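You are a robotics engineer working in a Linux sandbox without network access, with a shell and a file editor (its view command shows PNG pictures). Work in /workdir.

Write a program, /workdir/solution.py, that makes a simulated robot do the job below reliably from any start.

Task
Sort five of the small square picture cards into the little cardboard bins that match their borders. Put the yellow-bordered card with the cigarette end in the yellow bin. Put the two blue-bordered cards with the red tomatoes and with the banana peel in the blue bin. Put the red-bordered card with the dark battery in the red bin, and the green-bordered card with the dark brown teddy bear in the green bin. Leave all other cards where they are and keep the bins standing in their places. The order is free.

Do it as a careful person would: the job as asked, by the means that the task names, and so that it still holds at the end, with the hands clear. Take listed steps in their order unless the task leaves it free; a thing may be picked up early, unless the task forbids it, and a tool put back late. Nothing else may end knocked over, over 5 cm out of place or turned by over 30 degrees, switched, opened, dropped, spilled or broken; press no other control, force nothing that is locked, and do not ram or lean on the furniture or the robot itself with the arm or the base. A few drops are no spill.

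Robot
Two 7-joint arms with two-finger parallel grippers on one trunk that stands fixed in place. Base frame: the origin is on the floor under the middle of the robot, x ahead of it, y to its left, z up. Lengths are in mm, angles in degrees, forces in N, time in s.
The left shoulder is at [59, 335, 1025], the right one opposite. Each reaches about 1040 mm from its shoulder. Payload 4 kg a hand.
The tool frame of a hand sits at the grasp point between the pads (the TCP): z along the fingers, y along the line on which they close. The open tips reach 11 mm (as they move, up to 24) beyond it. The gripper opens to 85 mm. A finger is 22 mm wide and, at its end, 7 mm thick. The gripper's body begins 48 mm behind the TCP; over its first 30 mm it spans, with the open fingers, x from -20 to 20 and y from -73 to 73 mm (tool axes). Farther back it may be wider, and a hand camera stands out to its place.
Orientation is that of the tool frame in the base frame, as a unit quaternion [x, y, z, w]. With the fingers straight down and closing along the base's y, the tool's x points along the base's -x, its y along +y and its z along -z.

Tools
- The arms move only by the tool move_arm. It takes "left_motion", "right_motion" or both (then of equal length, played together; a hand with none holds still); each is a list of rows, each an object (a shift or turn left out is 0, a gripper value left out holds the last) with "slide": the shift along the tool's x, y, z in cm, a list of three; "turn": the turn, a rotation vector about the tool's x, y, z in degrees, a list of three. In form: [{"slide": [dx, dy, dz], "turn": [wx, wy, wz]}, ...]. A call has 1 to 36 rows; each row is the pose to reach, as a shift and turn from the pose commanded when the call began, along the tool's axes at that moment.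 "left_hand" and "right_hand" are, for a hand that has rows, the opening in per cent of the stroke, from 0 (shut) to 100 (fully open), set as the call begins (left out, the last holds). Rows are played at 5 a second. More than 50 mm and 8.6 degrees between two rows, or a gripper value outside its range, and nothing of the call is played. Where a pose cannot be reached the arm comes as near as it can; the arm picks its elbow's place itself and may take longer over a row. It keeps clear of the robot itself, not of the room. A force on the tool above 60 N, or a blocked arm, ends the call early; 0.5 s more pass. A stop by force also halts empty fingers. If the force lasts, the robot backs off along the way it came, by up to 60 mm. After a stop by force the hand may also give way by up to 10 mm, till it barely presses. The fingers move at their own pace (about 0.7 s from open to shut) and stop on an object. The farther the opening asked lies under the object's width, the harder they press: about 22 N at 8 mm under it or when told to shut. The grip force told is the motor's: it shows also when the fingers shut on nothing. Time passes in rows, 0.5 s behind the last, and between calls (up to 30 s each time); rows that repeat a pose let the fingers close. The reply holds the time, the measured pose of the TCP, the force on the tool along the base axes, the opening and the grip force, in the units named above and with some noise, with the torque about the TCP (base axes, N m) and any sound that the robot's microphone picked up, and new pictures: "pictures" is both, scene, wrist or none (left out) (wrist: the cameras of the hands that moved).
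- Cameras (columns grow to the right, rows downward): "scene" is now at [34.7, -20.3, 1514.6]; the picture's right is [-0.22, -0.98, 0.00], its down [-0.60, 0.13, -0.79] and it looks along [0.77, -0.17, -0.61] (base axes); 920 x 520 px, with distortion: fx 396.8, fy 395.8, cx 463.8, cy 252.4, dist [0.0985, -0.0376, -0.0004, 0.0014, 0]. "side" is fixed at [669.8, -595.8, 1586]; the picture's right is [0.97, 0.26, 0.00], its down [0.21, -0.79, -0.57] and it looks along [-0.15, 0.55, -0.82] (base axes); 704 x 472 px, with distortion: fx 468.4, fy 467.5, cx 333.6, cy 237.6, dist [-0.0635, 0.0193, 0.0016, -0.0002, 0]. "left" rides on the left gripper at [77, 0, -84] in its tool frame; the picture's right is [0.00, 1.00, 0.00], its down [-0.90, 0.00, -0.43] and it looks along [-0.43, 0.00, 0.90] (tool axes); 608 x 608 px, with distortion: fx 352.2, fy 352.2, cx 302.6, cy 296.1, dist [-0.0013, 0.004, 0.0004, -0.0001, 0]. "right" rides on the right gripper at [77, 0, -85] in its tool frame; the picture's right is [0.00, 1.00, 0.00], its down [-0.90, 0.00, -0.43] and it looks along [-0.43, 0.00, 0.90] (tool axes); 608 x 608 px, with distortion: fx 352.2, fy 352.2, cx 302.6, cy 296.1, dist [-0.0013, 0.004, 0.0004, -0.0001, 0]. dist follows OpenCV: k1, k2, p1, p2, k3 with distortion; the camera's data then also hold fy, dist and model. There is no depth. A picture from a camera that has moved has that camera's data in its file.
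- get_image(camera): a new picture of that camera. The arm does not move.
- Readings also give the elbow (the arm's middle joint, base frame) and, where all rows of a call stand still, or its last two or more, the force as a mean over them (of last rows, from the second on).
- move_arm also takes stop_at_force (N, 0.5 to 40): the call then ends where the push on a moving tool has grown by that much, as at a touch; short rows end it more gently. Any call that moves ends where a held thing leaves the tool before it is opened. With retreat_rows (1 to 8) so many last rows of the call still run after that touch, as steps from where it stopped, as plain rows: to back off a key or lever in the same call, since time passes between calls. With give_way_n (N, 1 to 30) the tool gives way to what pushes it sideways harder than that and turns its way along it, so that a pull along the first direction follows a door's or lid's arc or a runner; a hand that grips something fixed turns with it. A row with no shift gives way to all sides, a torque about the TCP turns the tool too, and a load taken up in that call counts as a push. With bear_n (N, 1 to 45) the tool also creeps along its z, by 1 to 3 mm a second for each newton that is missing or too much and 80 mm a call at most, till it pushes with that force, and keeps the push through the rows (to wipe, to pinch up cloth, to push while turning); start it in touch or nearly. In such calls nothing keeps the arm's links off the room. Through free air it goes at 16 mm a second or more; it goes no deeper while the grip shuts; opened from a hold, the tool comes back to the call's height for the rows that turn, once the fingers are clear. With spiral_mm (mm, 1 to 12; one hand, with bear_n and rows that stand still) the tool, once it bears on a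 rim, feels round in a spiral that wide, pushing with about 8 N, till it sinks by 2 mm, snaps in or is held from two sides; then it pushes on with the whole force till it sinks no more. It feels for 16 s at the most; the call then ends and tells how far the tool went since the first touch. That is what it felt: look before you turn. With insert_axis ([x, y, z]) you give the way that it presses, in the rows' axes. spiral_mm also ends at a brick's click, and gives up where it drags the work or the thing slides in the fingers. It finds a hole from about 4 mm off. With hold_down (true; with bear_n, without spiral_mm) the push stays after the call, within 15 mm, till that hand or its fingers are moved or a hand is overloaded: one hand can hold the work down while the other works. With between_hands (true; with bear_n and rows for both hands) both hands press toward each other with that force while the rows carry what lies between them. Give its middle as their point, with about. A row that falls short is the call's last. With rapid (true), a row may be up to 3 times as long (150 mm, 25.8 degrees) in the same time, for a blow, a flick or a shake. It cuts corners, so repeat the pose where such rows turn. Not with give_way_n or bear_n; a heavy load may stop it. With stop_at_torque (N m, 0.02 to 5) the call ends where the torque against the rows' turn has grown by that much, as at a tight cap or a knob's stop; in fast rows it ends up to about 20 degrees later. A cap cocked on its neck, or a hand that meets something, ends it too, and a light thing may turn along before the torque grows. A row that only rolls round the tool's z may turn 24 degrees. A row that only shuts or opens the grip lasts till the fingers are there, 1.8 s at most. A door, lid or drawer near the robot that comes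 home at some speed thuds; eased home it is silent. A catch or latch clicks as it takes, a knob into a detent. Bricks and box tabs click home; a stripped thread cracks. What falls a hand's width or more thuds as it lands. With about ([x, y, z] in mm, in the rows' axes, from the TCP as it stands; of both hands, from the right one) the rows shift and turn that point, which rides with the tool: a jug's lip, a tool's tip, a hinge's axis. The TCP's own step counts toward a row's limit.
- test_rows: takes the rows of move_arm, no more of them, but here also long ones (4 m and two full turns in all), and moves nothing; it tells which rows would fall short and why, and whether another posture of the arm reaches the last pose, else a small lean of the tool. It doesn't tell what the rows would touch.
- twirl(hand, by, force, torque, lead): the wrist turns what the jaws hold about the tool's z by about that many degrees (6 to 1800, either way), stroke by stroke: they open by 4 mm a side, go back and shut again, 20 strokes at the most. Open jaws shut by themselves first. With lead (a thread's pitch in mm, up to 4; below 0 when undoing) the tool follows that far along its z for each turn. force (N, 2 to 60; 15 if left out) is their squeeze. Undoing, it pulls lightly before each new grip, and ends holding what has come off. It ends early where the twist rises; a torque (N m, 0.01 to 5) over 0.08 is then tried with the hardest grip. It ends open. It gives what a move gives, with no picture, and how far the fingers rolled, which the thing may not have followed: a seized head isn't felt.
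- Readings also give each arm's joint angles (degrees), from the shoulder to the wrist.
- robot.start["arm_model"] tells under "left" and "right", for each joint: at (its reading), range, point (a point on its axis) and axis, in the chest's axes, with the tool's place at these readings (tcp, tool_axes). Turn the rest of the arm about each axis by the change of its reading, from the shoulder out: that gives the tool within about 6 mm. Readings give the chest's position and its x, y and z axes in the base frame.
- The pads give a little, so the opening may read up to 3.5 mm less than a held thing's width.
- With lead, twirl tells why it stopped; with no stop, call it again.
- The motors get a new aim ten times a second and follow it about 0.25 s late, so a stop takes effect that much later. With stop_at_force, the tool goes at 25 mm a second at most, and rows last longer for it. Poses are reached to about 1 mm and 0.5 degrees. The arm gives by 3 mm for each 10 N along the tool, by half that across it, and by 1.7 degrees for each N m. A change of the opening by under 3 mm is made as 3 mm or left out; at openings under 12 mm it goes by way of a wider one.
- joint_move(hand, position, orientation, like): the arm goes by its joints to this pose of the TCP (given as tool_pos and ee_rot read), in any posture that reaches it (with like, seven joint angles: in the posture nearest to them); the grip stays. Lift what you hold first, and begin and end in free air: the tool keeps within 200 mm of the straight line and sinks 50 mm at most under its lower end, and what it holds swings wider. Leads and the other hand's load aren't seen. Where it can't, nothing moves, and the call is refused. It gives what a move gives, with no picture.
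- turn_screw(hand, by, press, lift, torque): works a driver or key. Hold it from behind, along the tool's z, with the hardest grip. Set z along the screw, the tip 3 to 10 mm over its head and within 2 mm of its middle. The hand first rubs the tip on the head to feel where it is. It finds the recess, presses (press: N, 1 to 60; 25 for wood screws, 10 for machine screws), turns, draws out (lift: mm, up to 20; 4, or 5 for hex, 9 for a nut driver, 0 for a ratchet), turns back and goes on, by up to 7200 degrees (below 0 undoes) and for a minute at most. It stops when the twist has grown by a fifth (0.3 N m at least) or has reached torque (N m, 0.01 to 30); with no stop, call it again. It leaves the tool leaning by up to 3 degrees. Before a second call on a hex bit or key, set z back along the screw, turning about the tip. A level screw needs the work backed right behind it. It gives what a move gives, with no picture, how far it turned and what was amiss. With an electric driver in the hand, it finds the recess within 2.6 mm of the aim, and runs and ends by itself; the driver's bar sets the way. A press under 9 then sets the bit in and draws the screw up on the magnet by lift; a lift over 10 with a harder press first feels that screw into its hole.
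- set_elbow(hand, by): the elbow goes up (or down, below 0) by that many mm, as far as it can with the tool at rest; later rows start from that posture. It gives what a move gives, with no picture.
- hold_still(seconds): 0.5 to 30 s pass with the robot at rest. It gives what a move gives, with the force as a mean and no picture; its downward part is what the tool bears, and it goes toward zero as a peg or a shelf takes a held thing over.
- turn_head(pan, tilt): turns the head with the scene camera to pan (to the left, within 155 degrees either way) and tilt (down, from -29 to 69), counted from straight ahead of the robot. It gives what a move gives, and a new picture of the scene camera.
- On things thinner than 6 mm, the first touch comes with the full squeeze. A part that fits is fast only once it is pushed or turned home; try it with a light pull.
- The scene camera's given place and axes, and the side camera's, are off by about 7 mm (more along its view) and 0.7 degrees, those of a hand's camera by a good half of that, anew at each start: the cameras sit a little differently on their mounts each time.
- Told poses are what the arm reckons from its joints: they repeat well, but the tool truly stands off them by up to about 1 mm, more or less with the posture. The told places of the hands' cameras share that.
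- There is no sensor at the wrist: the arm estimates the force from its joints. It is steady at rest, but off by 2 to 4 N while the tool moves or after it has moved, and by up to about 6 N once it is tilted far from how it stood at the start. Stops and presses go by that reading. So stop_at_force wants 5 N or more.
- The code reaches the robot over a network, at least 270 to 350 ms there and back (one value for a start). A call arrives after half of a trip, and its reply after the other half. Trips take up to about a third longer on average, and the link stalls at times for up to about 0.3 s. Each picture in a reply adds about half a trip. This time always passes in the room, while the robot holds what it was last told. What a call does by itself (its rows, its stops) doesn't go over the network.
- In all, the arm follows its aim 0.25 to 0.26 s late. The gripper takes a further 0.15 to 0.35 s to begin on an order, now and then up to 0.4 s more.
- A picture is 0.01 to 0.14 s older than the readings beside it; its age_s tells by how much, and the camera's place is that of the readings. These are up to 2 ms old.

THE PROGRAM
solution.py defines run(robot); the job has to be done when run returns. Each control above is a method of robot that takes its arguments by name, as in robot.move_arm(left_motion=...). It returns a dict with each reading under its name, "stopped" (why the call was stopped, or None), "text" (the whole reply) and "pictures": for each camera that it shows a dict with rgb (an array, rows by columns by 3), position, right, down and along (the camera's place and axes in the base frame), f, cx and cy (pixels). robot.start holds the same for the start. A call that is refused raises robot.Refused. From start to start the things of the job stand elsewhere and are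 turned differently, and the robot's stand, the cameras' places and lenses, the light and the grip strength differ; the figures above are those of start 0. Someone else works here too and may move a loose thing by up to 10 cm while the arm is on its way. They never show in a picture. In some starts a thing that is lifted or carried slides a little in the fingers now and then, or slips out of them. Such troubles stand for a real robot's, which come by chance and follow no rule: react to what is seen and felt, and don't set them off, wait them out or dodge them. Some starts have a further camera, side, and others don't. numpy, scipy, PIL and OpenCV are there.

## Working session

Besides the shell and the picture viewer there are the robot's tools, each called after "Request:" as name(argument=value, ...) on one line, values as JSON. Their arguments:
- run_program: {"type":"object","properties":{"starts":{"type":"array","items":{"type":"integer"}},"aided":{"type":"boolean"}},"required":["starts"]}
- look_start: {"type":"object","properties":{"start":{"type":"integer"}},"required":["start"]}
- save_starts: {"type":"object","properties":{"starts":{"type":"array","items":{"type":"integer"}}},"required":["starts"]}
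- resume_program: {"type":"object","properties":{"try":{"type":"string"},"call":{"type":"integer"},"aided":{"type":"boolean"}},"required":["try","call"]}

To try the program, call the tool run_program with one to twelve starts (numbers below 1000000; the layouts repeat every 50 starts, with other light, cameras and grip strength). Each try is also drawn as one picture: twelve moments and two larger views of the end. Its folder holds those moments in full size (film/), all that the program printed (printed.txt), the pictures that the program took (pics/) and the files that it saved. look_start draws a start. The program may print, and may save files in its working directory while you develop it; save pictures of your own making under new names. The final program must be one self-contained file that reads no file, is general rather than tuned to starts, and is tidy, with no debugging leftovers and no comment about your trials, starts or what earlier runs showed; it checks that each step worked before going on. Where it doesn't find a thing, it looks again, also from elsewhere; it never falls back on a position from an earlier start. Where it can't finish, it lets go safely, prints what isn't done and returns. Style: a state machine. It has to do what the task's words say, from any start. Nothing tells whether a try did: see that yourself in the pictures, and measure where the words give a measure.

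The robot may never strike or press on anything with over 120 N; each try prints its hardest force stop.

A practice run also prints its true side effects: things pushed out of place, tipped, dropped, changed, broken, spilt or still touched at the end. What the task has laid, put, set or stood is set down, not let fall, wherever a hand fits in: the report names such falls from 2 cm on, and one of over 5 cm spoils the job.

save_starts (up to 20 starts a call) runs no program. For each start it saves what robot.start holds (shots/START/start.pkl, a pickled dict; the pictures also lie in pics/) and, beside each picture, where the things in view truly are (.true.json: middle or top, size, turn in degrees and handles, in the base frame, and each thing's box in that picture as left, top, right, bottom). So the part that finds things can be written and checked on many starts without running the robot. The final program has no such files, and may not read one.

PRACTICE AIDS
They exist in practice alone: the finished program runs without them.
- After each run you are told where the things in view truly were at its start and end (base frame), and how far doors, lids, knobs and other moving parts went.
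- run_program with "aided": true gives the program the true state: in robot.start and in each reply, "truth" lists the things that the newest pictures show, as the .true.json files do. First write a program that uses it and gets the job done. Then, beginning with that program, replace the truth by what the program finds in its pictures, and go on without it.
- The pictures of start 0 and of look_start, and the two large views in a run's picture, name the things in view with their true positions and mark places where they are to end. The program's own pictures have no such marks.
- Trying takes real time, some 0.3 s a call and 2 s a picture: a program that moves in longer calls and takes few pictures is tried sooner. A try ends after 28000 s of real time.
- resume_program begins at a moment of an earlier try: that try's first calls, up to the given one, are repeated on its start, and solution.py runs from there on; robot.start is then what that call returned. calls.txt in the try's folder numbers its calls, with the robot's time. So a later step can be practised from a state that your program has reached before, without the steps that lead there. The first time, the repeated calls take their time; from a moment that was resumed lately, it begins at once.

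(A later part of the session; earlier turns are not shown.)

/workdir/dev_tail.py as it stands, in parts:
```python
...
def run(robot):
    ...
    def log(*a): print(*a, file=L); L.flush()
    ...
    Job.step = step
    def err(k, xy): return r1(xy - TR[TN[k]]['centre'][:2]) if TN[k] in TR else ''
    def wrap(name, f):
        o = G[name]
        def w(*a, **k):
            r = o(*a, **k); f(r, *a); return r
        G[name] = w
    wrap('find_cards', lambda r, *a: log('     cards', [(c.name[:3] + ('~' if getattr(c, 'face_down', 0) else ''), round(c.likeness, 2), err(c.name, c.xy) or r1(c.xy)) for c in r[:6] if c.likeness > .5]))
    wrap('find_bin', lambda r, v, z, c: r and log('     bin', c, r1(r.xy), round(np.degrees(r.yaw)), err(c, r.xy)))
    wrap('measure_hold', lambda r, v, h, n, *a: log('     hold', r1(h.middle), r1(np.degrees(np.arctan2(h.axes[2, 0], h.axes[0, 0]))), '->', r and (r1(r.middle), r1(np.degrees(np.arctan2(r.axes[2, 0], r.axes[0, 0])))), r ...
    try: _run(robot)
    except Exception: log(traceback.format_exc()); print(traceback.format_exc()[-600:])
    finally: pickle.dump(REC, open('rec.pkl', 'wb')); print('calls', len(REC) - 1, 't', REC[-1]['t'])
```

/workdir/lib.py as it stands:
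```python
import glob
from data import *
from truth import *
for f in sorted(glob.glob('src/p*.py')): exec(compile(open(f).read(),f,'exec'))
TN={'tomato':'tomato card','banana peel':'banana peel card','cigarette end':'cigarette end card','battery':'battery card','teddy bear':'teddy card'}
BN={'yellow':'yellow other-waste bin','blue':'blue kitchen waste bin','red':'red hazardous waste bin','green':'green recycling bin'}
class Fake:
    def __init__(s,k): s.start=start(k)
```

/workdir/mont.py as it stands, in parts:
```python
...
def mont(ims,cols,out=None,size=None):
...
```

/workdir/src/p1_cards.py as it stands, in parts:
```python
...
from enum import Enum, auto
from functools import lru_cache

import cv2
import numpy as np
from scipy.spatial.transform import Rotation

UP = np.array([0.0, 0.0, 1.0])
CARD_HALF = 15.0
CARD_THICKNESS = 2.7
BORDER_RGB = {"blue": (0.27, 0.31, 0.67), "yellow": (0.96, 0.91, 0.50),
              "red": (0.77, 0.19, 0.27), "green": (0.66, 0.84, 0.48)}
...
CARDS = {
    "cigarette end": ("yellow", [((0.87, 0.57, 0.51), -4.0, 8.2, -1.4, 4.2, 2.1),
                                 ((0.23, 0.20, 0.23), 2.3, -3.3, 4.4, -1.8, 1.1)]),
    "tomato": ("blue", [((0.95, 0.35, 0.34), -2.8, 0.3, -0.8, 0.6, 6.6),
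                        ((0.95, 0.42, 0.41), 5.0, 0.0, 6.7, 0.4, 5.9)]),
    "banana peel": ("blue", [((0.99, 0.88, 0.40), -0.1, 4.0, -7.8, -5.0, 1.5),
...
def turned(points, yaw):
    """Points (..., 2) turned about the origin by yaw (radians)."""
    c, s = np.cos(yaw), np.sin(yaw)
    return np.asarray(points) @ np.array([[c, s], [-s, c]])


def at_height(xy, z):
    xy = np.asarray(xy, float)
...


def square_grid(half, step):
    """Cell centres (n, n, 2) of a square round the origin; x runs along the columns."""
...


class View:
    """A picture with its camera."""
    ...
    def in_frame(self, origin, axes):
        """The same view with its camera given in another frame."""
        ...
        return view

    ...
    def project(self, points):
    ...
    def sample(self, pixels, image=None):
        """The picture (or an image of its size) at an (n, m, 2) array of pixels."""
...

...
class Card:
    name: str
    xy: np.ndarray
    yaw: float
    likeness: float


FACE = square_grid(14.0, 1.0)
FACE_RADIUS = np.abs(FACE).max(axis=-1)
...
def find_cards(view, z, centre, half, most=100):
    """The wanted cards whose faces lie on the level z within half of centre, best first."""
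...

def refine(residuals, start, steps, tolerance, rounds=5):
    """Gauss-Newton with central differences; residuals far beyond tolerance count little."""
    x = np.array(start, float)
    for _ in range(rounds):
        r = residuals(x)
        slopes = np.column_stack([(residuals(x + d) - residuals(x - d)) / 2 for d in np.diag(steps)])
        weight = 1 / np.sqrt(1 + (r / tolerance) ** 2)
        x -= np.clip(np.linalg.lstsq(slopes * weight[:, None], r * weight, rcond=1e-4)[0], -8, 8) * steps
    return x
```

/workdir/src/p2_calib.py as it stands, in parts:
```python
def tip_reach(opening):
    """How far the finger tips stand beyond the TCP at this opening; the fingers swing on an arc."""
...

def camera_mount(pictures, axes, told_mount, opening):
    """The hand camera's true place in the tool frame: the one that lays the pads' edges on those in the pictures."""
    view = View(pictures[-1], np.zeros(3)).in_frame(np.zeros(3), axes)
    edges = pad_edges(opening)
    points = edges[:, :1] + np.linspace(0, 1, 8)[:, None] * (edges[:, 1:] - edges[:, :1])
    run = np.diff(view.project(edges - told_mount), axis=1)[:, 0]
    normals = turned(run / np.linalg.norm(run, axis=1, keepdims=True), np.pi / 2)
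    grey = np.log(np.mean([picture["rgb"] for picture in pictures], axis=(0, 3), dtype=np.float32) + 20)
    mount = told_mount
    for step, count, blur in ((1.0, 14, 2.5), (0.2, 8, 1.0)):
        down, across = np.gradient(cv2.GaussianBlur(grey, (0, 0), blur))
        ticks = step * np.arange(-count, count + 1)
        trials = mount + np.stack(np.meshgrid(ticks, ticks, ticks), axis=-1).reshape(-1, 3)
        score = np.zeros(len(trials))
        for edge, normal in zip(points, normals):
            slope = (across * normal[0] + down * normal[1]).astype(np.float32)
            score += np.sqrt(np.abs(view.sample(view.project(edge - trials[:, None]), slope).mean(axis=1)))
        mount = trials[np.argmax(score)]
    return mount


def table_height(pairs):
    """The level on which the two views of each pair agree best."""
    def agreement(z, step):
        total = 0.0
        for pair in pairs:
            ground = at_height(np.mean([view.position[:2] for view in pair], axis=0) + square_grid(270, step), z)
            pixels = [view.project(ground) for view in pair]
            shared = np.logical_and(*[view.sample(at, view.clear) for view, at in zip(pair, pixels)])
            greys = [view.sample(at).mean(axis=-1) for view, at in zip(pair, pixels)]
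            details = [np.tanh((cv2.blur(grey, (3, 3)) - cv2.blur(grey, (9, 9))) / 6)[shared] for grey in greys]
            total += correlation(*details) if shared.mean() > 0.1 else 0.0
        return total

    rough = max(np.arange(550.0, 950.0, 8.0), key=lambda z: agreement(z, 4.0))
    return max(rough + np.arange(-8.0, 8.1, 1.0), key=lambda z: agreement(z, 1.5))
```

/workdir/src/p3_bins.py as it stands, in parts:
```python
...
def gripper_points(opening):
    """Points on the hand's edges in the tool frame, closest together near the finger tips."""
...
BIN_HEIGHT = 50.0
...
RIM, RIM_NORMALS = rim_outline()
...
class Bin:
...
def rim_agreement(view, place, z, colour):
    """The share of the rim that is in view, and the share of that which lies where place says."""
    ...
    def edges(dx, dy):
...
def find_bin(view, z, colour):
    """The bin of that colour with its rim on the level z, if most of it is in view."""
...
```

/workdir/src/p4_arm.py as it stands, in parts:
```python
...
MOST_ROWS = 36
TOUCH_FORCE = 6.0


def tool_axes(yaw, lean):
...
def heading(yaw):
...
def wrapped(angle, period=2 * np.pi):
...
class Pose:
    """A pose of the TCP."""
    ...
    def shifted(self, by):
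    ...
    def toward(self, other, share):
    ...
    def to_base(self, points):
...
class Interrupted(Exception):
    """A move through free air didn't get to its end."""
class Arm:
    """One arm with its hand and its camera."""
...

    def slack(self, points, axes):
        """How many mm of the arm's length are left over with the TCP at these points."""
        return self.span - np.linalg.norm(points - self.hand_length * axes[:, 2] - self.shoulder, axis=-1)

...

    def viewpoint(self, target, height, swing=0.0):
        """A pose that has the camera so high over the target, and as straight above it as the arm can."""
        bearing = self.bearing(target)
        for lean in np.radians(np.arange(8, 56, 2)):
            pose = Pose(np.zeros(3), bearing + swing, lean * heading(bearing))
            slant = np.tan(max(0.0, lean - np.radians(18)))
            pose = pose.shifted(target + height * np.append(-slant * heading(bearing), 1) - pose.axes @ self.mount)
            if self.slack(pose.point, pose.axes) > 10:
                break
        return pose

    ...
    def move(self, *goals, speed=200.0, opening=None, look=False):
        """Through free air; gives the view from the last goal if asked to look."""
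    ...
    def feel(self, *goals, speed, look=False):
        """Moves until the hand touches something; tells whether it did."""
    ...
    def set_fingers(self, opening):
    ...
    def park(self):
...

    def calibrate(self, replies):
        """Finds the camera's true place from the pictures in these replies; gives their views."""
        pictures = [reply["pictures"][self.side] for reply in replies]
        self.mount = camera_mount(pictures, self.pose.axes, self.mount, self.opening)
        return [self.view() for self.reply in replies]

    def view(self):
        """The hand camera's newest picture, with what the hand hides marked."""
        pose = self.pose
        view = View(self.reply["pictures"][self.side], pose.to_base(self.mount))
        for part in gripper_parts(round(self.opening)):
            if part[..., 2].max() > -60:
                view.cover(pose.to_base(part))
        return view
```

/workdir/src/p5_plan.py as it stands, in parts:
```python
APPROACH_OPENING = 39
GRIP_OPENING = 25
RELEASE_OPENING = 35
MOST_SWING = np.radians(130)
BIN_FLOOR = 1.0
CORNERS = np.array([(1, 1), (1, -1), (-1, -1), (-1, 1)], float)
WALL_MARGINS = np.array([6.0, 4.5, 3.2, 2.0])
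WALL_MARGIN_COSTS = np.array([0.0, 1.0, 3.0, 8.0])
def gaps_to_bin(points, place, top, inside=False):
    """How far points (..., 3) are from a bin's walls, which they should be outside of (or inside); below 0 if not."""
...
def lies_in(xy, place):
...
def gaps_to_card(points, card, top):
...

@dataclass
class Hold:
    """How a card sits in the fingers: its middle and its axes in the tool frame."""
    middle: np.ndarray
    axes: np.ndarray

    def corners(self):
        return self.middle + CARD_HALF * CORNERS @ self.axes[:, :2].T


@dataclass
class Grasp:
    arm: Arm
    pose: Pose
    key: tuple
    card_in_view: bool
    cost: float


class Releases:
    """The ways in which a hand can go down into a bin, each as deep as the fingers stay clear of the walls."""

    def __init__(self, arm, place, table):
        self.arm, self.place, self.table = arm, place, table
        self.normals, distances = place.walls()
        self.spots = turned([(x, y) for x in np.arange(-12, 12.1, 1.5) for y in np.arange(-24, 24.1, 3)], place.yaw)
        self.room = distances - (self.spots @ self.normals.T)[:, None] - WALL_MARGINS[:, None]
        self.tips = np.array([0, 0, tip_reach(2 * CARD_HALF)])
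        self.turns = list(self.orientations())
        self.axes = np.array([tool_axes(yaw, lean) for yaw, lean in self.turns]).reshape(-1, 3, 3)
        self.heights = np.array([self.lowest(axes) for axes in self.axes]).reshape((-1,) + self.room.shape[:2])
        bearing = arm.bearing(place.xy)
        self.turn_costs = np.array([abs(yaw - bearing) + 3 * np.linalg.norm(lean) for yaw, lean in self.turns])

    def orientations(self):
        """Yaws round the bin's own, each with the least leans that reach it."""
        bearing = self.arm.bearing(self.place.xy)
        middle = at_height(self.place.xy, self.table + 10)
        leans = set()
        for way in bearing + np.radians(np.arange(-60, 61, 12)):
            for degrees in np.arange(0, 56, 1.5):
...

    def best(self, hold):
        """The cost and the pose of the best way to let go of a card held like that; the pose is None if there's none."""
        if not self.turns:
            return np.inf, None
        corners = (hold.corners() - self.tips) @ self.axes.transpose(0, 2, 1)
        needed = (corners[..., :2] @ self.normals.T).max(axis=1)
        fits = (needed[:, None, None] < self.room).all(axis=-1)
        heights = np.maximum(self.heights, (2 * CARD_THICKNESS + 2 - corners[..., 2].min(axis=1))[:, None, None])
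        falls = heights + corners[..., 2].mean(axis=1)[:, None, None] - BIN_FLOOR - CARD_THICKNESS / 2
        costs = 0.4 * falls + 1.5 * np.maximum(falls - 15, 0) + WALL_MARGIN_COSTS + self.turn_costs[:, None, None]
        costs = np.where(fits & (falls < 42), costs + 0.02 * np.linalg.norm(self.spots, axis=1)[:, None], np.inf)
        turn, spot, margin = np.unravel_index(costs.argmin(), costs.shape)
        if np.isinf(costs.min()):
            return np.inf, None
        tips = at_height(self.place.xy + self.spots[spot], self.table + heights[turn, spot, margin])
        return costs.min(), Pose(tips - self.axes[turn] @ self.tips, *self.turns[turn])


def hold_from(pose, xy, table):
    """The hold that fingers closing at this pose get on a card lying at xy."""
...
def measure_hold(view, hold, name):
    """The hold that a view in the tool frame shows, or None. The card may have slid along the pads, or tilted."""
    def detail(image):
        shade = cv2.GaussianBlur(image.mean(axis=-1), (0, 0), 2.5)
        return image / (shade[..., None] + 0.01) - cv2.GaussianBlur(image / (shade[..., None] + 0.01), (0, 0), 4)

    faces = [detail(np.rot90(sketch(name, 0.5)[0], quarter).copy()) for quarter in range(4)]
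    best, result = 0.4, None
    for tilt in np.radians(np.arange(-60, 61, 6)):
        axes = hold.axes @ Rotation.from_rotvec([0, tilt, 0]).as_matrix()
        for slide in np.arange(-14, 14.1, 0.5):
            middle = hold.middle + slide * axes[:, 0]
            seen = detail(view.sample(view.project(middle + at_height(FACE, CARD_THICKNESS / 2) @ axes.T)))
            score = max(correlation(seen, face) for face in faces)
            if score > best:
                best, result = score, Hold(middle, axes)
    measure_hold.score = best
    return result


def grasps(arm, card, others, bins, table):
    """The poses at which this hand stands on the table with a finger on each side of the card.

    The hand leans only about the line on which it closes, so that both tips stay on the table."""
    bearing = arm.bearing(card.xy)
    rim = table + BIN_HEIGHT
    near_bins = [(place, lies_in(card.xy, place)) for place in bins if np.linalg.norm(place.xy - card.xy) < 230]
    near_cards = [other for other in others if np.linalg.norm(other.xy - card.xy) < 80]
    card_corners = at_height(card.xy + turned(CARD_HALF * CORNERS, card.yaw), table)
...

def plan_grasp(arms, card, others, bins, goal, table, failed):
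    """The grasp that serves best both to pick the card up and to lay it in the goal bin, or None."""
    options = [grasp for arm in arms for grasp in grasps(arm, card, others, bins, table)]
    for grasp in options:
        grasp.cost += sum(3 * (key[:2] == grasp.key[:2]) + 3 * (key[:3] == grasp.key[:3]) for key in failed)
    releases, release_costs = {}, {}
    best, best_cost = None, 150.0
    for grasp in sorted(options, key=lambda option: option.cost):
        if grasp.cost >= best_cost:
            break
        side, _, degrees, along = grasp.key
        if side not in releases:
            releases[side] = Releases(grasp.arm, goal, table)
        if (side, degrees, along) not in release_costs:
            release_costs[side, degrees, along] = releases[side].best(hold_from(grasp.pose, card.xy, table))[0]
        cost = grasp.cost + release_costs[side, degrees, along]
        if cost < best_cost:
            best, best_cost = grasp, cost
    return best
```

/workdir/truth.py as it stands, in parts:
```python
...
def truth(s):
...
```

View /workdir/v/a.png

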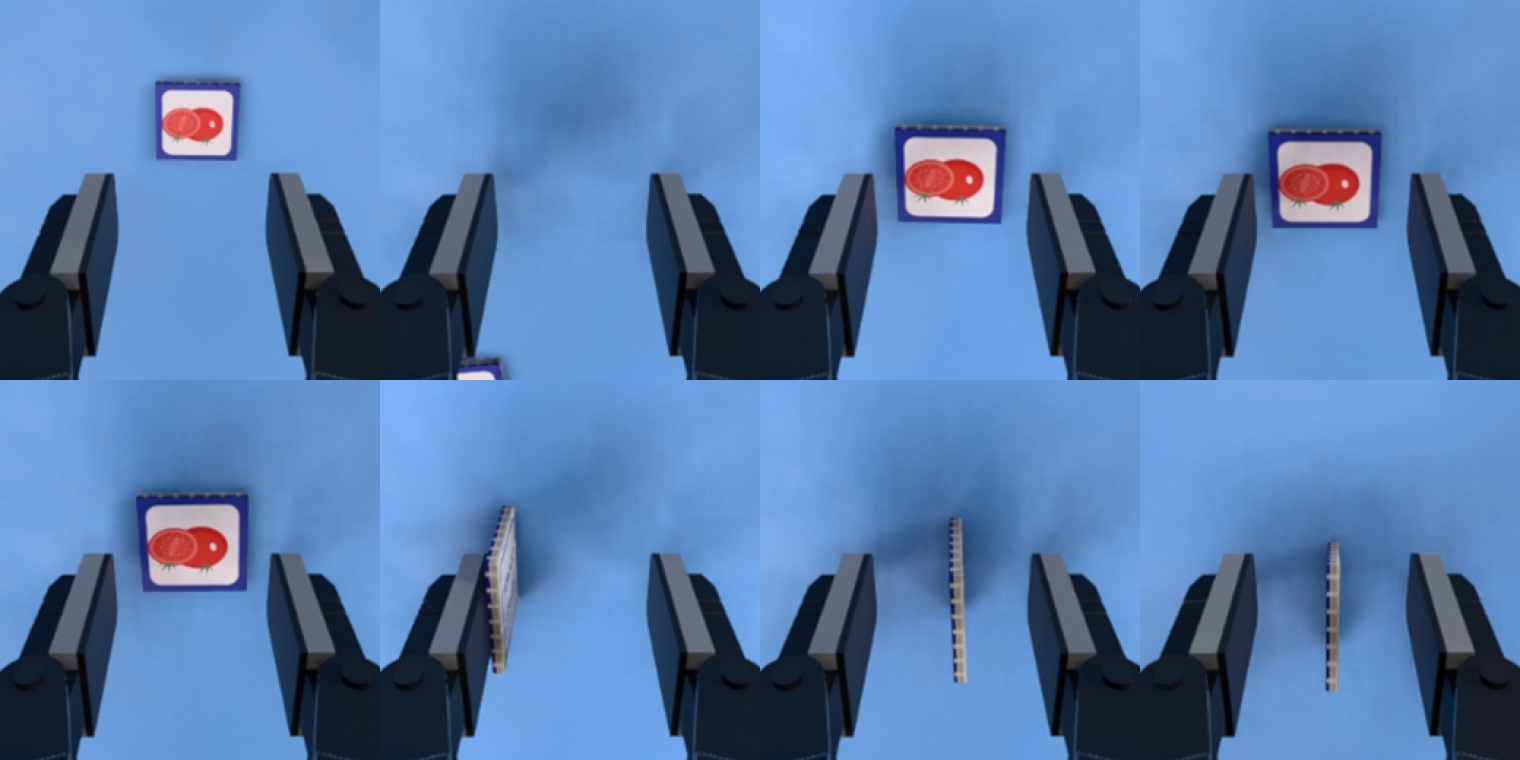

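```bash
cd /workdir; grep -h ' hold ' runs/007*/log.txt | python -c "
import sys,re
for l in sys.stdin:
    v=list(map(float,re.findall(r'-?\d+\.\d+',l)))
    if len(v)<9 or abs(v[0]-v[4])>1.6 or abs(v[3]-v[7])>1 or v[8]<.85: print(l,end='')"
python - <<'EOF'
p='/workdir/src/p1_cards.py'; s=open(p).read()
s=s.replace('from scipy.spatial','from scipy.sparse.csgraph import dijkstra\nfrom scipy.spatial')
s=s.replace('''    likeness: float

''','''    likeness: float
    face_down: bool = False

''',1)
s=s.replace('''def refine(residuals''','''def find_backs(view, z, centre, half, name):
    """A list of at most one card that lies face down within half of centre: a square that is white to its edges."""
    step = 0.8
    ground = centre + square_grid(half + 22, step)
    pixels = view.project(at_height(ground, z))
    rgb = view.sample(pixels)
    white = (rgb.min(axis=-1) > 0.72 * rgb.max(axis=-1)) * view.sample(pixels, view.clear)
    white = cv2.morphologyEx(white, cv2.MORPH_CLOSE, np.ones((5, 5), np.uint8)).astype(np.float32)
    backs = []
    for yaw in np.radians(np.arange(0, 90, 2)):
        radius = np.abs(turned(square_grid(33.5 * step, step), -yaw)).max(axis=-1)
        edge, beyond = (radius > 12.5) & (radius < CARD_HALF), (radius > CARD_HALF) & (radius < 18)
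        edge, beyond = (cv2.filter2D(white, -1, np.float32(part / part.sum())) for part in (edge, beyond))
        _, score, _, (column, row) = cv2.minMaxLoc(edge - 0.3 * beyond)
        backs.append(Card(name, ground[row, column], yaw, score, face_down=True))
    return [max(backs, key=lambda back: back.likeness)]


def refine(residuals''')
open(p,'w').write(s)

p='/workdir/src/p2_calib.py'; s=open(p).read()
s=s.replace('''def camera_mount(pictures, axes, told_mount, opening):
    """The hand camera's true place in the tool frame: the one that lays the pads' edges on those in the pictures."""
    view = View(pictures[-1], np.zeros(3)).in_frame(np.zeros(3), axes)
''','''def camera_mount(view, rgbs, told_mount, opening):
    """The hand camera's true place in the tool frame: the one that lays the pads' edges on those in the pictures.

    The view has the tool's axes, and the camera at its origin."""
''').replace('''np.mean([picture["rgb"] for picture in pictures], axis=(0, 3), dtype=np.float32)''','np.mean(rgbs, axis=(0, 3))')
s=s.replace('''def table_height(pairs):
    """The level on which the two views of each pair agree best."""''','''def levels(pairs):
    """The three levels on which the two views of each pair agree best, the best first."""''')
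a=s.index('    rough = max(')
s=s[:a]+'''    scores = {z: agreement(z, 4.0) for z in np.arange(550.0, 950.0, 8.0)}
    for _ in range(3):
        rough = max(scores, key=scores.get)
        yield max(rough + np.arange(-8.0, 8.1, 1.0), key=lambda z: agreement(z, 1.5))
        scores = {z: score for z, score in scores.items() if abs(z - rough) > 25}
'''
open(p,'w').write(s)

p='/workdir/src/p4_arm.py'; s=open(p).read()
a=s.index('    def calibrate'); b=s.index('    def view(')
s=s[:a]+'''    def calibrate(self, views):
        """Finds the camera's true place from these views, the last of them just taken, and corrects them."""
        lens, told = views[-1].in_frame(views[-1].position, self.pose.axes), self.mount
        self.mount = camera_mount(lens, [view.rgb for view in views], told, self.opening)
        for view in views:
            view.position = view.position + (lens.axes @ (self.mount - told)) @ view.axes

'''+s[b:]
s=s.replace("def viewpoint(self, target, height, swing=0.0):","def viewpoint(self, target, height):").replace("bearing + swing, lean * heading","bearing, lean * heading").replace("np.arange(8, 56, 2)","np.arange(14, 56, 2)")
open(p,'w').write(s)

p='/workdir/src/p5_plan.py'; s=open(p).read()
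s=s.replace("best, result = 0.4, None","best, result = 0.7, hold").replace('"""The hold that a view in the tool frame shows, or None. The card may have slid along the pads, or tilted."""','"""The hold as a view in the tool frame shows it: the card may have slid along the pads, or tilted."""')
s=s.replace('''        shade = cv2.GaussianBlur(image.mean(axis=-1), (0, 0), 2.5)
        return image / (shade[..., None] + 0.01) - cv2.GaussianBlur(image / (shade[..., None] + 0.01), (0, 0), 4)''','''        unshaded = image / (cv2.GaussianBlur(image.mean(axis=-1), (0, 0), 2.5)[..., None] + 0.01)
        return unshaded - cv2.GaussianBlur(unshaded, (0, 0), 4)''')
s=s.replace("MOST_SWING = np.radians(130)\n","MOST_SWING = np.radians(130)\nGRASP_LEANS = (-30, -20, -10, 0, 10, 13, 16, 20, 25, 30, 35, 40, 45, 50, 55, 60)  # a slight lean wedges the card\nGRASP_SHIFTS = np.array([(along, across) for along in (0, -4, 4, -8, 8) for across in (0, -2, 2)])\n")
a=s.index('def grasps('); b=s.index('def plan_grasp')
s=s[:a]+'''def clearance(points, others, bins, table):
    """How far each set of points (..., n, 3) keeps from the bins, and how far from the other cards."""
    middle, far = points.reshape(-1, 3).mean(axis=0)[:2], np.full(points.shape[:-1], 99.0)
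    to_bins = [gaps_to_bin(points, place, table + BIN_HEIGHT) for place in bins if np.linalg.norm(place.xy - middle) < 200]
    to_cards = [gaps_to_card(points, card, table + CARD_THICKNESS) for card in others if np.linalg.norm(card.xy - middle) < 120]
    return np.min(to_bins + [far], axis=(0, -1)), np.min(to_cards + [far], axis=(0, -1))


def grasps(arm, card, others, bins, table):
    """The poses at which this hand stands on the table with a finger on each side of the card.

    The hand leans only about the line on which it closes, so that both tips stay on the table."""
    bearing = arm.bearing(card.xy)
    corners = at_height(card.xy + turned(CARD_HALF * CORNERS, card.yaw), table)
    for yaw, degrees in product(arm.square_yaws(card.xy, card.yaw), GRASP_LEANS):
        pose = Pose(np.zeros(3), yaw, np.radians(degrees) * heading(yaw))
        pinch = pose.axes @ (-11 * degrees / (abs(degrees) + 7), 0, tip_reach(2 * CARD_HALF))
        hand = pose.to_base(gripper_points(APPROACH_OPENING))
        hand = hand[hand[:, 2] < hand[:, 2].min() + BIN_HEIGHT + 12]
        points = at_height(card.xy - pinch[:2] + turned(GRASP_SHIFTS, yaw), table - hand[:, 2].min())
        sights = np.linspace(corners, (points + pose.axes @ arm.mount + ALIGN_HEIGHT * UP)[:, None], 30, axis=1)
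        in_view = clearance(sights.reshape(len(points), -1, 3), [], bins, table)[0] > 0
        to_bins, to_cards = clearance(points[:, None] + hand, others, bins, table)
        costs = (0.4 * np.maximum(0.0, 8 - np.minimum(to_bins, to_cards)) ** 2 + 0.003 * degrees ** 2 + abs(yaw - bearing)
                 + 0.06 * GRASP_SHIFTS[:, 0] ** 2 + np.abs(GRASP_SHIFTS[:, 1]) + 4 * ~in_view)
        for k in np.flatnonzero((arm.slack(points, pose.axes) > 8) & (to_bins > 2) & (to_cards > 0)):
            key = (arm.side, round(np.degrees(yaw) / 30), degrees, int(GRASP_SHIFTS[k, 0]))
            yield Grasp(arm, pose.shifted(points[k]), key, in_view[k], costs[k])


'''+s[b:]
s+='''

@dataclass
class Push:
    arm: Arm
    pose: Pose
    stroke: np.ndarray
    on_table: bool


def pushes(arm, card, shift, level):
    """The ways to push a card on that level by shift with shut fingers: the pose behind it, and the stroke."""
    way = np.arctan2(shift[1], shift[0])
    run_up = 36 * heading(way)
    stroke, tips = at_height(shift + 10 * heading(way), 0.0), at_height(card.xy - run_up, level)
    for yaw in arm.square_yaws(card.xy, way):
        for lean in np.radians(np.arange(0, 56, 2)):
            pose = Pose(np.zeros(3), yaw, lean * heading(arm.bearing(card.xy)))
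            lowest = pose.to_base(gripper_points(0))[:, 2].min()
            pose = pose.shifted(tips - at_height(pose.axes[:2, 2] * tip_reach(0), lowest))
            if arm.slack(np.array([pose.point, pose.point + stroke]), pose.axes).min() > 8:
                yield pose, stroke
                break


def plan_push(arms, card, others, bins, table):
    """The push along the table after which a hemmed-in card is easiest to grasp, or None."""
    best, best_cost = None, 40.0
    shares = np.linspace(0, 1, 6)[:, None]
    for way in np.radians(np.arange(0, 360, 20)):
        after = Card(card.name, card.xy + 45 * heading(way), way, 1.0)
        gaps = np.minimum(*clearance(at_height(card.xy + shares * (after.xy - card.xy), table)[:, None], others, bins, table))
        if gaps.min() < min(gaps[0] - 1, 20):
            continue
        ease = min((grasp.cost for arm in arms for grasp in grasps(arm, after, others, bins, table)), default=np.inf)
        for arm in arms:
            for pose, stroke in pushes(arm, card, after.xy - card.xy, table):
                gap = np.min(clearance(pose.to_base(gripper_points(0)) + (shares * stroke)[:, None], others, bins, table))
                cost = ease + 0.4 * max(0.0, 8 - gap) ** 2 + 3 * np.linalg.norm(pose.lean)
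                if gap > 2 and cost < best_cost:
                    best, best_cost = Push(arm, pose, stroke, True), cost
    return best


def route(start, end, others, bins, x_range):
    """Poses that lead from start to end round the bins and cards rather than over them, in case the card slips."""
    ring = np.array([heading(angle) for angle in np.radians(np.arange(0, 360, 30))]) * (68, 88)
    nodes = np.concatenate([place.xy + turned(ring, place.yaw) for place in bins])
    nodes = np.concatenate([[start.point[:2], end.point[:2]], nodes[nodes[:, 0] == np.clip(nodes[:, 0], *x_range)]])
    lengths = np.linalg.norm(nodes[:, None] - nodes, axis=-1)
    tracks = at_height(np.linspace(nodes[:, None], nodes[None], 60), 0.0)
    hazard = sum(np.clip(28 - gaps_to_bin(tracks, place, BIN_HEIGHT), 0, 28) for place in bins)
    hazard += sum(np.clip(20 - gaps_to_card(tracks, card, CARD_THICKNESS), 0, 3) for card in others)
    towards = dijkstra(lengths * (1 + hazard.mean(axis=0)) + 30, indices=1, return_predecessors=True)[1]
    path = [0]
    while path[-1] != 1:
        path.append(towards[path[-1]])
    gone = np.cumsum(lengths[path[:-1], path[1:]] + 1)
    poses = [start.toward(end, share) for share in gone / gone[-1]]
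    return [Pose(at_height(xy, pose.point[2]), pose.yaw, pose.lean) for xy, pose in zip(nodes[path[1:]], poses)]
'''
s=s.replace("BIN_FLOOR = 1.0\n","ALIGN_HEIGHT = 14.0\nBIN_FLOOR = 1.5\n")
open(p,'w').write(s)
p='/workdir/src/p4_arm.py'; s=open(p).read()
s=s.replace('''    def slack(self''','''    def square_yaws(self, point, yaw):
        """The yaws square to this one that the hand can take at the point, the easiest first."""
        bearing = self.bearing(point)
        swings = sorted(wrapped(yaw - bearing + np.arange(4) * np.pi / 2), key=abs)
        return [bearing + swing for swing in swings if abs(swing) < MOST_SWING]

    def slack(self''').replace("TOUCH_FORCE = 6.0\n","TOUCH_FORCE = 6.0\nMOST_SWING = np.radians(130)\n")
open(p,'w').write(s)
p='/workdir/src/p5_plan.py'; s=open(p).read(); s=s.replace("MOST_SWING = np.radians(130)\n",""); open(p,'w').write(s)
p='/workdir/src/p1_cards.py'; s=open(p).read(); s=s.replace("import lru_cache\n","import lru_cache\nfrom itertools import product\n"); open(p,'w').write(s)
EOF
cat > src/p6_job.py <<'EOF'


SURE = 0.85
PLAUSIBLE = 0.65
MOST_ATTEMPTS = 12
MOST_ENTRIES = 5
MOST_MISHAPS = 10
CARRY_CLEARANCE = 16.0


class State(Enum):
    SURVEY = auto()
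    CHOOSE = auto()
    SEARCH = auto()
    APPROACH = auto()
    PUSH = auto()
    ALIGN = auto()
    GRASP = auto()
    LIFT = auto()
    CARRY = auto()
    LOWER = auto()
    RELEASE = auto()
    SET_DOWN = auto()
    VERIFY = auto()
    RECOVER = auto()
    FINISH = auto()
    DONE = auto()


class Job:
    """The state machine: each state is the method of its name, and returns the next state."""

    def __init__(self, robot):
        self.robot = robot
        self.arms = [Arm(robot, side) for side in ("left", "right")]
        self.arm = self.arms[1]
        self.table, self.touches, self.x_range = None, [], None
        self.cards, self.bins, self.missing = {}, {}, set(CARDS) | set(BORDER_RGB)
        self.todo, self.handled, self.sorted = list(CARDS), set(), set()
        self.attempts = dict.fromkeys(CARDS, 0)
        self.failed = {name: [] for name in CARDS}
        self.plan = self.hold = self.release_pose = None
        self.entries = self.mishaps = 0

    def run(self):
        state = State.SURVEY
        while state is not State.DONE:
            try:
                state = self.step(state)
            except (Interrupted, self.robot.Refused) as trouble:
                print(f"{state.name} was cut short: {trouble}")
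                self.mishaps += 1
                state = State.RECOVER if self.mishaps < MOST_MISHAPS + 3 else State.DONE
        for name, (colour, _) in CARDS.items():
            if name not in self.sorted:
                print(f"Not done: the {name} card was not seen in the {colour} bin.")

    def step(self, state):
        return getattr(self, state.name.lower())()

    # What is known

    @property
    def name(self):
        return self.todo[0]

    @property
    def card(self):
        return self.cards[self.name]

    @property
    def colour(self):
        return CARDS[self.name][0]

    @property
    def goal(self):
        return self.bins[self.colour]

    @property
    def rim(self):
        return self.table + BIN_HEIGHT

    @property
    def face(self):
        return self.table + CARD_THICKNESS

    def surroundings(self, sightings=()):
        """What the hand has to keep clear of near the card in work: the other cards, the bins and the table."""
        others = [card for name, card in self.cards.items() if name != self.name and name not in self.sorted]
        others += [card for card in sightings if np.linalg.norm(card.xy - self.card.xy) > 28]
        return others, list(self.bins.values()), self.table

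    def note_bins(self, view):
        """Takes down the bins in this view; gives their colours."""
        seen = {colour: find_bin(view, self.rim, colour) for colour in BORDER_RGB}
        seen = {colour: place for colour, place in seen.items() if place}
        self.bins.update(seen)
        self.missing -= set(seen)
        return set(seen)

    def note_cards(self, sightings, least=SURE):
        """Takes down the best sighting of each card, if it is good enough; gives their names."""
        seen = {card.name: card for card in sorted(sightings, key=lambda card: card.likeness) if card.likeness > least}
        for name, card in seen.items():
            goal = self.bins.get(CARDS[name][0])
            if goal and lies_in(card.xy, goal):
                self.sorted.add(name)
            if name in self.cards and np.linalg.norm(card.xy - self.cards[name].xy) > 20:
                self.failed[name].clear()
        self.cards.update(seen)
        self.missing -= set(seen)
        return set(seen)

    def sightings(self, view, half, most):
        """The cards that the view shows within half of where the card in work should be."""
        backs = find_backs(view, self.face, self.card.xy, half, self.name) if self.card.face_down else []
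        return find_cards(view, self.face, self.card.xy, half, most) + backs

    def check_hold(self, view):
        """Takes down how the card sits in the fingers; gives how far it has slid."""
        if not self.arm.holds_something:
            raise Interrupted("the fingers are empty")
        before, pose = self.hold, self.arm.pose
        self.hold = measure_hold(view.in_frame(pose.point, pose.axes), before, self.name)
        return np.linalg.norm(self.hold.corners() - before.corners(), axis=1).max()

    def forget_hold(self):
        self.card.xy, self.hold = self.arm.pose.to_base(self.hold.middle)[:2], None

    # Moves

    def raised(self, pose):
        """The pose, lifted if need be so that the hand and its card pass over the bins."""
        points = gripper_points(GRIP_OPENING)
        if self.hold:
            points = np.concatenate([points, self.hold.corners()])
        return pose.shifted(UP * max(0.0, self.rim + CARRY_CLEARANCE - pose.to_base(points)[:, 2].min()))

    def rise(self):
        clear = self.raised(self.arm.aim)
        if clear.point[2] - self.arm.aim.point[2] > 4:
            self.arm.move(clear, speed=80)

    def use(self, arm):
        """Makes this the working arm, with the other one out of its way."""
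        if arm is not self.arm:
            self.rise()
            self.arm.park()
            self.arm = arm

    def nearest_arm(self, xy):
        """The arm whose shoulder is nearest, with a bonus for the working one."""
        return min(self.arms, key=lambda arm: np.linalg.norm(xy - arm.shoulder[:2]) - 60 * (arm is self.arm))

    def look_at(self, xy, height, opening=None):
        self.rise()
        pose = self.raised(self.arm.viewpoint(at_height(xy, self.table), height))
        return self.arm.move(pose, opening=opening, look=True)

    def carry_over(self, pose):
        """Takes the held card round the bins to over this pose; gives the view from there."""
        self.rise()
        others, bins, _ = self.surroundings()
        way = route(self.arm.aim, self.raised(pose), others, bins, self.x_range)
        view = self.arm.move(*map(self.raised, way), speed=160, look=True)
        self.check_hold(view)
        return view

    def grasp_failed(self):
        self.failed[self.name].append(self.plan.key)
        return State.VERIFY

    # States

    def survey(self):
        """Two pictures from each hand give the cameras' true places, the table's height, the bins and the cards."""
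        for arm in self.arms:
            arm.park()
        for x in (730.0, 620.0, 820.0):
            pairs = []
            for arm in self.arms:
                stations = [arm.viewpoint(np.array([x, arm.sign * y, arm.shoulder[2]]), 190) for y in (120, 380)]
                pairs.append([arm.move(station, look=True) for station in stations])
                arm.calibrate(pairs[-1])
            views = sum(pairs, [])
            for level in levels(pairs):
                self.table, self.bins = level - CARD_THICKNESS / 2, {}
                if len(set().union(*map(self.note_bins, views))) >= 2:
                    self.note_cards([card for view in views for card in find_cards(view, self.face, view.position[:2], 300)])
                    self.missing = (set(CARDS) - set(self.cards)) | (set(BORDER_RGB) - set(self.bins))
                    xs = [thing.xy[0] for thing in [*self.cards.values(), *self.bins.values()]]
                    self.x_range = (min(xs) - 15, max(xs) + 60)
                    self.arms[0].park()
                    return State.CHOOSE
        print("No table with bins was found.")
        return State.DONE

    def choose(self):
        """Takes the next card, and the arm that suits it. A card that gives trouble waits for the others."""
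        self.todo = [name for name in self.todo if name not in self.sorted and self.attempts[name] < MOST_ATTEMPTS]
        self.todo.sort(key=lambda name: self.attempts[name] // 4)
        if not self.todo or self.mishaps >= MOST_MISHAPS:
            return State.FINISH
        self.attempts[self.name] += 1
        if {self.name, self.colour} & self.missing:
            return State.SEARCH
        self.plan = plan_grasp(self.arms, self.card, self.goal, self.failed[self.name], *self.surroundings())
        self.use(self.plan.arm if self.plan else self.nearest_arm(self.card.xy))
        return State.APPROACH

    def search(self):
        """Looks for a missing card or bin from over the bins and all over the table, nearest to its last place first."""
        wanted = {self.name, self.colour} & self.missing
        last = [thing.xy for key, thing in {**self.cards, **self.bins}.items() if key in wanted]
        spots = [place.xy for place in self.bins.values()]
        spots += [np.array(xy, float) for xy in product((590, 750, 910), (-420, -140, 140, 420))]
        spots.sort(key=lambda xy: np.linalg.norm(xy - last[0]) if last else -self.arm.sign * xy[1])
        for xy in spots:
            self.use(self.nearest_arm(xy))
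            view = self.look_at(xy, 340)
            self.note_bins(view)
            self.note_cards(find_cards(view, self.face, xy, 220, 50))
            if not wanted & self.missing:
                return State.CHOOSE
        self.attempts[self.name] += MOST_ATTEMPTS // 2
        return State.CHOOSE

    def approach(self):
        """Looks at the card and what stands round it from straight above, and settles how to take it."""
        expected = self.card.xy
        view = self.look_at(expected, 280, opening=APPROACH_OPENING)
        self.note_bins(view)
        sightings = self.sightings(view, 140, 25)
        if self.name not in self.note_cards(sightings):
            return State.VERIFY
        if np.linalg.norm(self.card.xy - expected) > 25 or self.name in self.sorted:
            return State.CHOOSE
        surroundings = self.surroundings(sightings)
        for arms in ([self.arm], self.arms):
            self.plan = plan_grasp(arms, self.card, self.goal, self.failed[self.name], *surroundings)
            if self.plan:
                return State.ALIGN
        self.plan = plan_push(self.arms, self.card, *surroundings)
        if self.plan:
            return State.PUSH
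        self.attempts[self.name] += MOST_ATTEMPTS // 2
        return State.CHOOSE

    def push(self):
        """Pushes the card with shut fingers: clear of what hems it in, or off a rim."""
        arm, pose = self.plan.arm, self.plan.pose
        self.use(arm)
        arm.move(self.raised(pose), opening=0)
        if not arm.feel(pose.shifted(6 * UP), speed=25):
            self.handled.add(self.name)
            touched = arm.feel(pose.shifted(-10 * UP) if self.plan.on_table else pose, speed=10)
            start = arm.aim.shifted(0.7 * touched * UP)
            arm.feel(start, start.shifted(self.plan.stroke), speed=20)
            arm.feel(arm.aim.shifted(4 * UP - 0.05 * self.plan.stroke), speed=20)
        return State.VERIFY

    def align(self):
        """Brings the open fingers just over the card, and corrects the grasp by a close picture."""
        arm, pose, card = self.plan.arm, self.plan.pose, self.card
        self.use(arm)
        arm.move(self.raised(pose), opening=APPROACH_OPENING)
        if arm.feel(pose.shifted(ALIGN_HEIGHT * UP), speed=25, look=True):
            return self.grasp_failed()
        if not self.note_cards([each for each in self.sightings(arm.view(), 10, 3) if each.name == card.name], PLAUSIBLE):
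            return self.grasp_failed() if self.plan.card_in_view else State.GRASP
        turn = wrapped(self.card.yaw - card.yaw, np.pi / 2)
        if np.linalg.norm(self.card.xy - card.xy) > 7 or abs(turn) > np.radians(8):
            return self.grasp_failed()
        point = at_height(self.card.xy + turned(pose.point[:2] - card.xy, turn), pose.point[2])
        self.plan.pose = Pose(point, pose.yaw + turn, turned(pose.lean, turn))
        return State.GRASP

    def grasp(self):
        """Sets the finger tips on the table beside the card and closes them gently."""
        arm, pose = self.arm, self.plan.pose
        touched = arm.feel(pose.shifted(8 * UP), pose.shifted(-12 * UP), speed=10)
        ground = arm.pose.to_base(gripper_points(APPROACH_OPENING))[:, 2].min()
        if not touched or ground > self.table + 7:
            return self.grasp_failed()
        self.plan.pose = arm.pose
        self.handled.add(self.name)
        arm.set_fingers(GRIP_OPENING)
        if not arm.holds_something or abs(arm.opening - 2 * CARD_HALF) > 1.6:
            arm.set_fingers(APPROACH_OPENING)
            return self.grasp_failed()
        self.touches.append(ground)
        self.table = min(self.touches)
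        self.hold, self.entries = hold_from(arm.pose, self.card.xy, ground), 0
        return State.LIFT

    def lift(self):
        self.check_hold(self.arm.move(self.raised(self.arm.aim), speed=80, look=True))
        return State.CARRY

    def carry(self):
        """Takes the card to beside its bin's long wall, from where the camera sees the whole rim."""
        self.entries += 1
        pose = Releases(self.arm, self.goal, self.table).best(self.hold)[1]
        if pose is None or self.entries > MOST_ENTRIES:
            return State.SET_DOWN
        across = heading(self.goal.yaw)
        view = self.carry_over(pose.shifted(at_height(np.copysign(52, -across @ heading(pose.yaw)) * across, 0.0)))
        if self.colour not in self.note_bins(view):
            outward = heading(self.arm.bearing(self.goal.xy))
            if not any(self.colour in self.note_bins(self.look_at(self.goal.xy + way * outward, 300)) for way in (0, -90, 90)):
                self.missing.add(self.colour)
                return State.SET_DOWN
        self.release_pose = Releases(self.arm, self.goal, self.table).best(self.hold, pose.yaw)[1]
        if self.release_pose is None or np.linalg.norm(self.release_pose.point - pose.point) > 25:
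            return State.CARRY
        return State.LOWER

    def lower(self):
        """Checks rim and card once more from over the bin, then goes down into it."""
        arm, pose = self.arm, self.release_pose
        view = arm.move(self.raised(pose), speed=120, look=True)
        if self.check_hold(view) > 2.5 or rim_agreement(view, self.goal, self.rim, self.colour)[1] < 0.5:
            return State.CARRY
        arm.feel(pose, speed=25)
        if not arm.holds_something:
            raise Interrupted("the fingers are empty")
        return State.RELEASE if arm.pose.point[2] < pose.point[2] + 5 else State.CARRY

    def release(self):
        self.forget_hold()
        self.arm.set_fingers(RELEASE_OPENING)
        return State.VERIFY

    def set_down(self):
        """Lays the card back where it came from."""
        self.carry_over(self.plan.pose)
        self.arm.feel(self.plan.pose.shifted(2 * UP), speed=20)
        self.forget_hold()
        self.arm.set_fingers(APPROACH_OPENING)
        return self.grasp_failed()

    def verify(self):
        """Looks where the card lies now: in its bin, or else on the table, on a rim or face down."""
        xy, goal = self.card.xy, self.goal
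        self.missing.add(self.name)
        view = self.look_at(xy, 280)
        self.note_bins(view)
        sightings = find_cards(view, self.face, xy, 140, 25)
        if self.name in self.note_cards(sightings) or self.name not in self.handled:
            return State.CHOOSE
        for card in find_cards(view, self.rim + CARD_THICKNESS, goal.xy, 45, 4):
            if card.name == self.name and card.likeness > SURE:
                self.cards[self.name] = card
                for pose, stroke in pushes(self.arm, card, goal.xy - card.xy, self.rim + 1.2):
                    self.plan = Push(self.arm, pose, stroke, False)
                    return State.PUSH
        shaded = [card for card in sightings if card.name == self.name and lies_in(card.xy, goal)]
        if not self.note_cards(shaded, PLAUSIBLE):
            self.note_cards(find_backs(view, self.face, xy, 100, self.name))
        return State.CHOOSE

    def recover(self):
        """Goes on after a move that was cut short."""
        if self.x_range is None:
            return State.SURVEY
        if self.hold is None:
            return State.CHOOSE
        if self.arm.holds_something:
            return State.SET_DOWN
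        print(f"The {self.name} card slipped out of the fingers.")
        self.forget_hold()
        return State.VERIFY

    def finish(self):
        self.rise()
        self.arm.park()
        return State.DONE


def run(robot):
    Job(robot).run()
EOF
sed -i 's/def plan_grasp(arms, card, others, bins, goal, table, failed)/def plan_grasp(arms, card, goal, failed, others, bins, table)/' src/p5_plan.py
python - <<'EOF'
p='/workdir/src/p5_plan.py'; s=open(p).read()
s=s.replace('''    def best(self, hold):
        """The cost and the pose of the best way to let go of a card held like that; the pose is None if there's none."""''','''    def best(self, hold, near_yaw=None):
        """The cost and the pose of the best way to let go of a card held like that; the pose is None if there's none."""''')
s=s.replace('''        turn, spot, margin = np.unravel''','''        if near_yaw is not None:
            costs += 5 * np.abs([yaw - near_yaw for yaw, _ in self.turns])[:, None, None]
        turn, spot, margin = np.unravel''')
open(p,'w').write(s)
p='/workdir/dev_tail.py'; s=open(p).read()
s=s.replace("    wrap('find_bin'","    wrap('find_backs', lambda r, *a: log('     backs', [(round(c.likeness, 2), r1(c.xy), round(np.degrees(c.yaw)), err(c.name, c.xy)) for c in r]))\n    wrap('route', lambda r, *a: len(r) > 1 and log('     route', [r1(p.point[:2]) for p in r]))\n    wrap('rim_agreement', lambda r, *a: G['STATE'][0] == 'LOWER' and log('     rim', np.round(r, 2)))\n    wrap('find_bin'")
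open(p,'w').write(s)
EOF
cat > t8.py <<'EOF'
from lib import *
import time,sys
arms=[Arm(Fake(0),h) for h in('left','right')]
rows=[];ims=[]
for s in eval(sys.argv[1]):
    d=truth(s)
    C={n:Card(n,np.array(d[t]['centre'][:2]),np.radians(d[t]['yaw']),1) for n,t in TN.items()}
    B={n:Bin(np.array(d[t]['centre'][:2]),np.radians(d[t]['yaw'])) for n,t in BN.items()}
    im=np.full((300,600,3),235,np.uint8); px=lambda p:np.int32(np.stack([300-np.asarray(p)[...,1]/2,(1050-np.asarray(p)[...,0])/2],-1))
    for n,b in B.items(): cv2.fillConvexPoly(im,cv2.convexHull(px(b.xy+turned(RIM,b.yaw))),tuple(220*v for v in BORDER_RGB[n][::-1]))
    xs=[t.xy[0] for t in [*C.values(),*B.values()]]
    for n,c in C.items():
        t=time.time(); goal=B[CARDS[n][0]]; sur=([o for o in C.values() if o is not c],list(B.values()),760)
        col=tuple(180*v for v in BORDER_RGB[CARDS[n][0]][::-1]); cv2.polylines(im,[px(c.xy+turned(15*CORNERS,c.yaw))],True,col)
        g=plan_grasp(arms,c,goal,[],*sur)
        t=time.time()-t
        if g is None:
            t=time.time(); p=plan_push(arms,c,*sur); print(s,n,'NONE',p and (p.arm.side,p.pose.point,p.pose.yaw,p.pose.lean,p.stroke),time.time()-t); continue
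        h=hold_from(g.pose,c.xy,760); rc,p=Releases(g.arm,goal,760).best(h)
        ac=heading(goal.yaw); so=p.shifted(at_height(np.copysign(52,-ac@heading(p.yaw))*ac,0.))
        w=route(g.pose,so,sur[0],sur[1],(min(xs)-15,max(xs)+60)); cv2.polylines(im,[px([q.point[:2] for q in [g.pose]+w+[p]])],False,col,1,cv2.LINE_AA)
        pts=g.pose.to_base(gripper_points(39)); gap=min(clearance(pts,*sur))
        rg=gaps_to_bin(p.to_base(gripper_points(35)),goal,810,True).min(); cg=gaps_to_bin(p.to_base(h.corners()),goal,810,True).min()
        rows.append((g.cost+rc,f'{s} {n:13s} {g.key} gcost {g.cost:.1f} gap {gap:.1f} view {int(g.card_in_view)} | rc {rc:.1f} fall {p.to_base(h.middle)[2]-762.9:.1f} lean {np.degrees(np.linalg.norm(p.lean)):.0f} skew {np.degrees(wrapped(p.yaw-goal.yaw,np.pi)):.0f} gap {rg:.1f} {cg:.1f} tilt {np.degrees(np.arccos(min(1,(p.axes@h.axes)[2,2]))):.0f} t {t:.1f}'))
    cv2.putText(im,str(s),(5,20),0,.6,(0,0,0)); ims.append(im)
mont(ims[:12],3,'v/a.png')
rows.sort(reverse=True)
for r in rows[:10]+rows[10::25]: print(r[1])
EOF
time python t8.py 'range(1,13)'
```

```text
     hold [-5.1, -0.0, 24.9] 25.0 -> ([-5.1, 0.0, 24.9], 31.0) 0.91
     hold [-5.1, 0.0, 24.9] 31.0 -> ([-5.5, -0.0, 24.6], 37.0) 0.93
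     hold [-5.5, -0.0, 24.6] 37.0 -> ([-5.1, -0.0, 24.8], 31.0) 0.94
     hold [-3.5, 0.0, 24.5] 15.9 -> ([-3.5, 0.0, 24.5], 15.9) 0.84
     hold [-3.5, 0.0, 24.5] 15.9 -> ([-3.0, 0.0, 24.7], 15.9) 0.81
     hold [-9.4, 0.0, 23.3] 50.1 -> ([-9.4, 0.0, 23.3], 44.1) 0.94
     hold [-6.2, 0.0, 25.0] 30.3 -> ([-6.2, 0.0, 25.0], 24.3) 0.91
     hold [2.3, 0.0, 23.8] -10.4 -> ([4.7, 0.0, 23.3], -10.4) 0.96
     hold [-4.6, -0.0, 24.9] 20.1 -> ([-5.0, -0.0, 24.7], 26.1) 0.92
7 cigarette end NONE None 1.9456448554992676
8 battery       ('right', 0, 20, 0) gcost 1.6 gap 7.3 view 1 | rc 29.4 fall 24.2 lean 30 skew -8 gap 1.6 4.4 tilt 15 t 3.4
5 cigarette end ('right', 0, 50, 0) gcost 8.1 gap 37.0 view 1 | rc 7.7 fall 13.0 lean 18 skew 0 gap 2.6 6.3 tilt 32 t 3.0
8 teddy bear    ('right', 0, 30, -4) gcost 3.8 gap 71.9 view 1 | rc 11.1 fall 15.1 lean 18 skew 8 gap 1.6 4.6 tilt 18 t 3.5
7 battery       ('right', 0, 25, 0) gcost 1.9 gap 24.0 view 1 | rc 10.6 fall 13.6 lean 21 skew -8 gap 1.8 4.7 tilt 6 t 1.1
10 cigarette end ('left', -2, 13, 0) gcost 1.0 gap 32.5 view 1 | rc 10.4 fall 14.8 lean 18 skew 8 gap 1.6 3.4 tilt 8 t 5.8
8 cigarette end ('left', -1, 16, 0) gcost 0.8 gap 28.8 view 1 | rc 10.0 fall 13.9 lean 21 skew 8 gap 1.6 5.3 tilt 6 t 4.1
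7 teddy bear    ('right', -2, 30, -4) gcost 5.4 gap 6.6 view 1 | rc 5.3 fall 10.7 lean 6 skew -8 gap 4.1 6.1 tilt 24 t 1.1
12 banana peel   ('right', 1, 30, -4) gcost 3.7 gap 11.5 view 1 | rc 6.6 fall 10.4 lean 12 skew 8 gap 3.0 4.9 tilt 19 t 1.4
10 battery       ('left', 0, 10, 0) gcost 0.8 gap 28.4 view 1 | rc 8.8 fall 14.9 lean 16 skew 0 gap 2.8 4.7 tilt 8 t 7.0
4 banana peel   ('left', 0, 10, -4) gcost 1.4 gap 7.9 view 1 | rc 8.1 fall 13.5 lean 12 skew -8 gap 2.5 5.1 tilt 7 t 4.0
6 tomato        ('left', 1, 10, 0) gcost 0.7 gap 99.0 view 1 | rc 8.8 fall 14.3 lean 12 skew 0 gap 2.3 4.7 tilt 8 t 4.3
9 tomato        ('left', 0, 10, 0) gcost 0.4 gap 21.5 view 1 | rc 5.6 fall 9.2 lean 10 skew 0 gap 3.1 4.6 tilt 1 t 2.0
real	3m0.163s
user	2m41.826s
sys	0m18.384s
```

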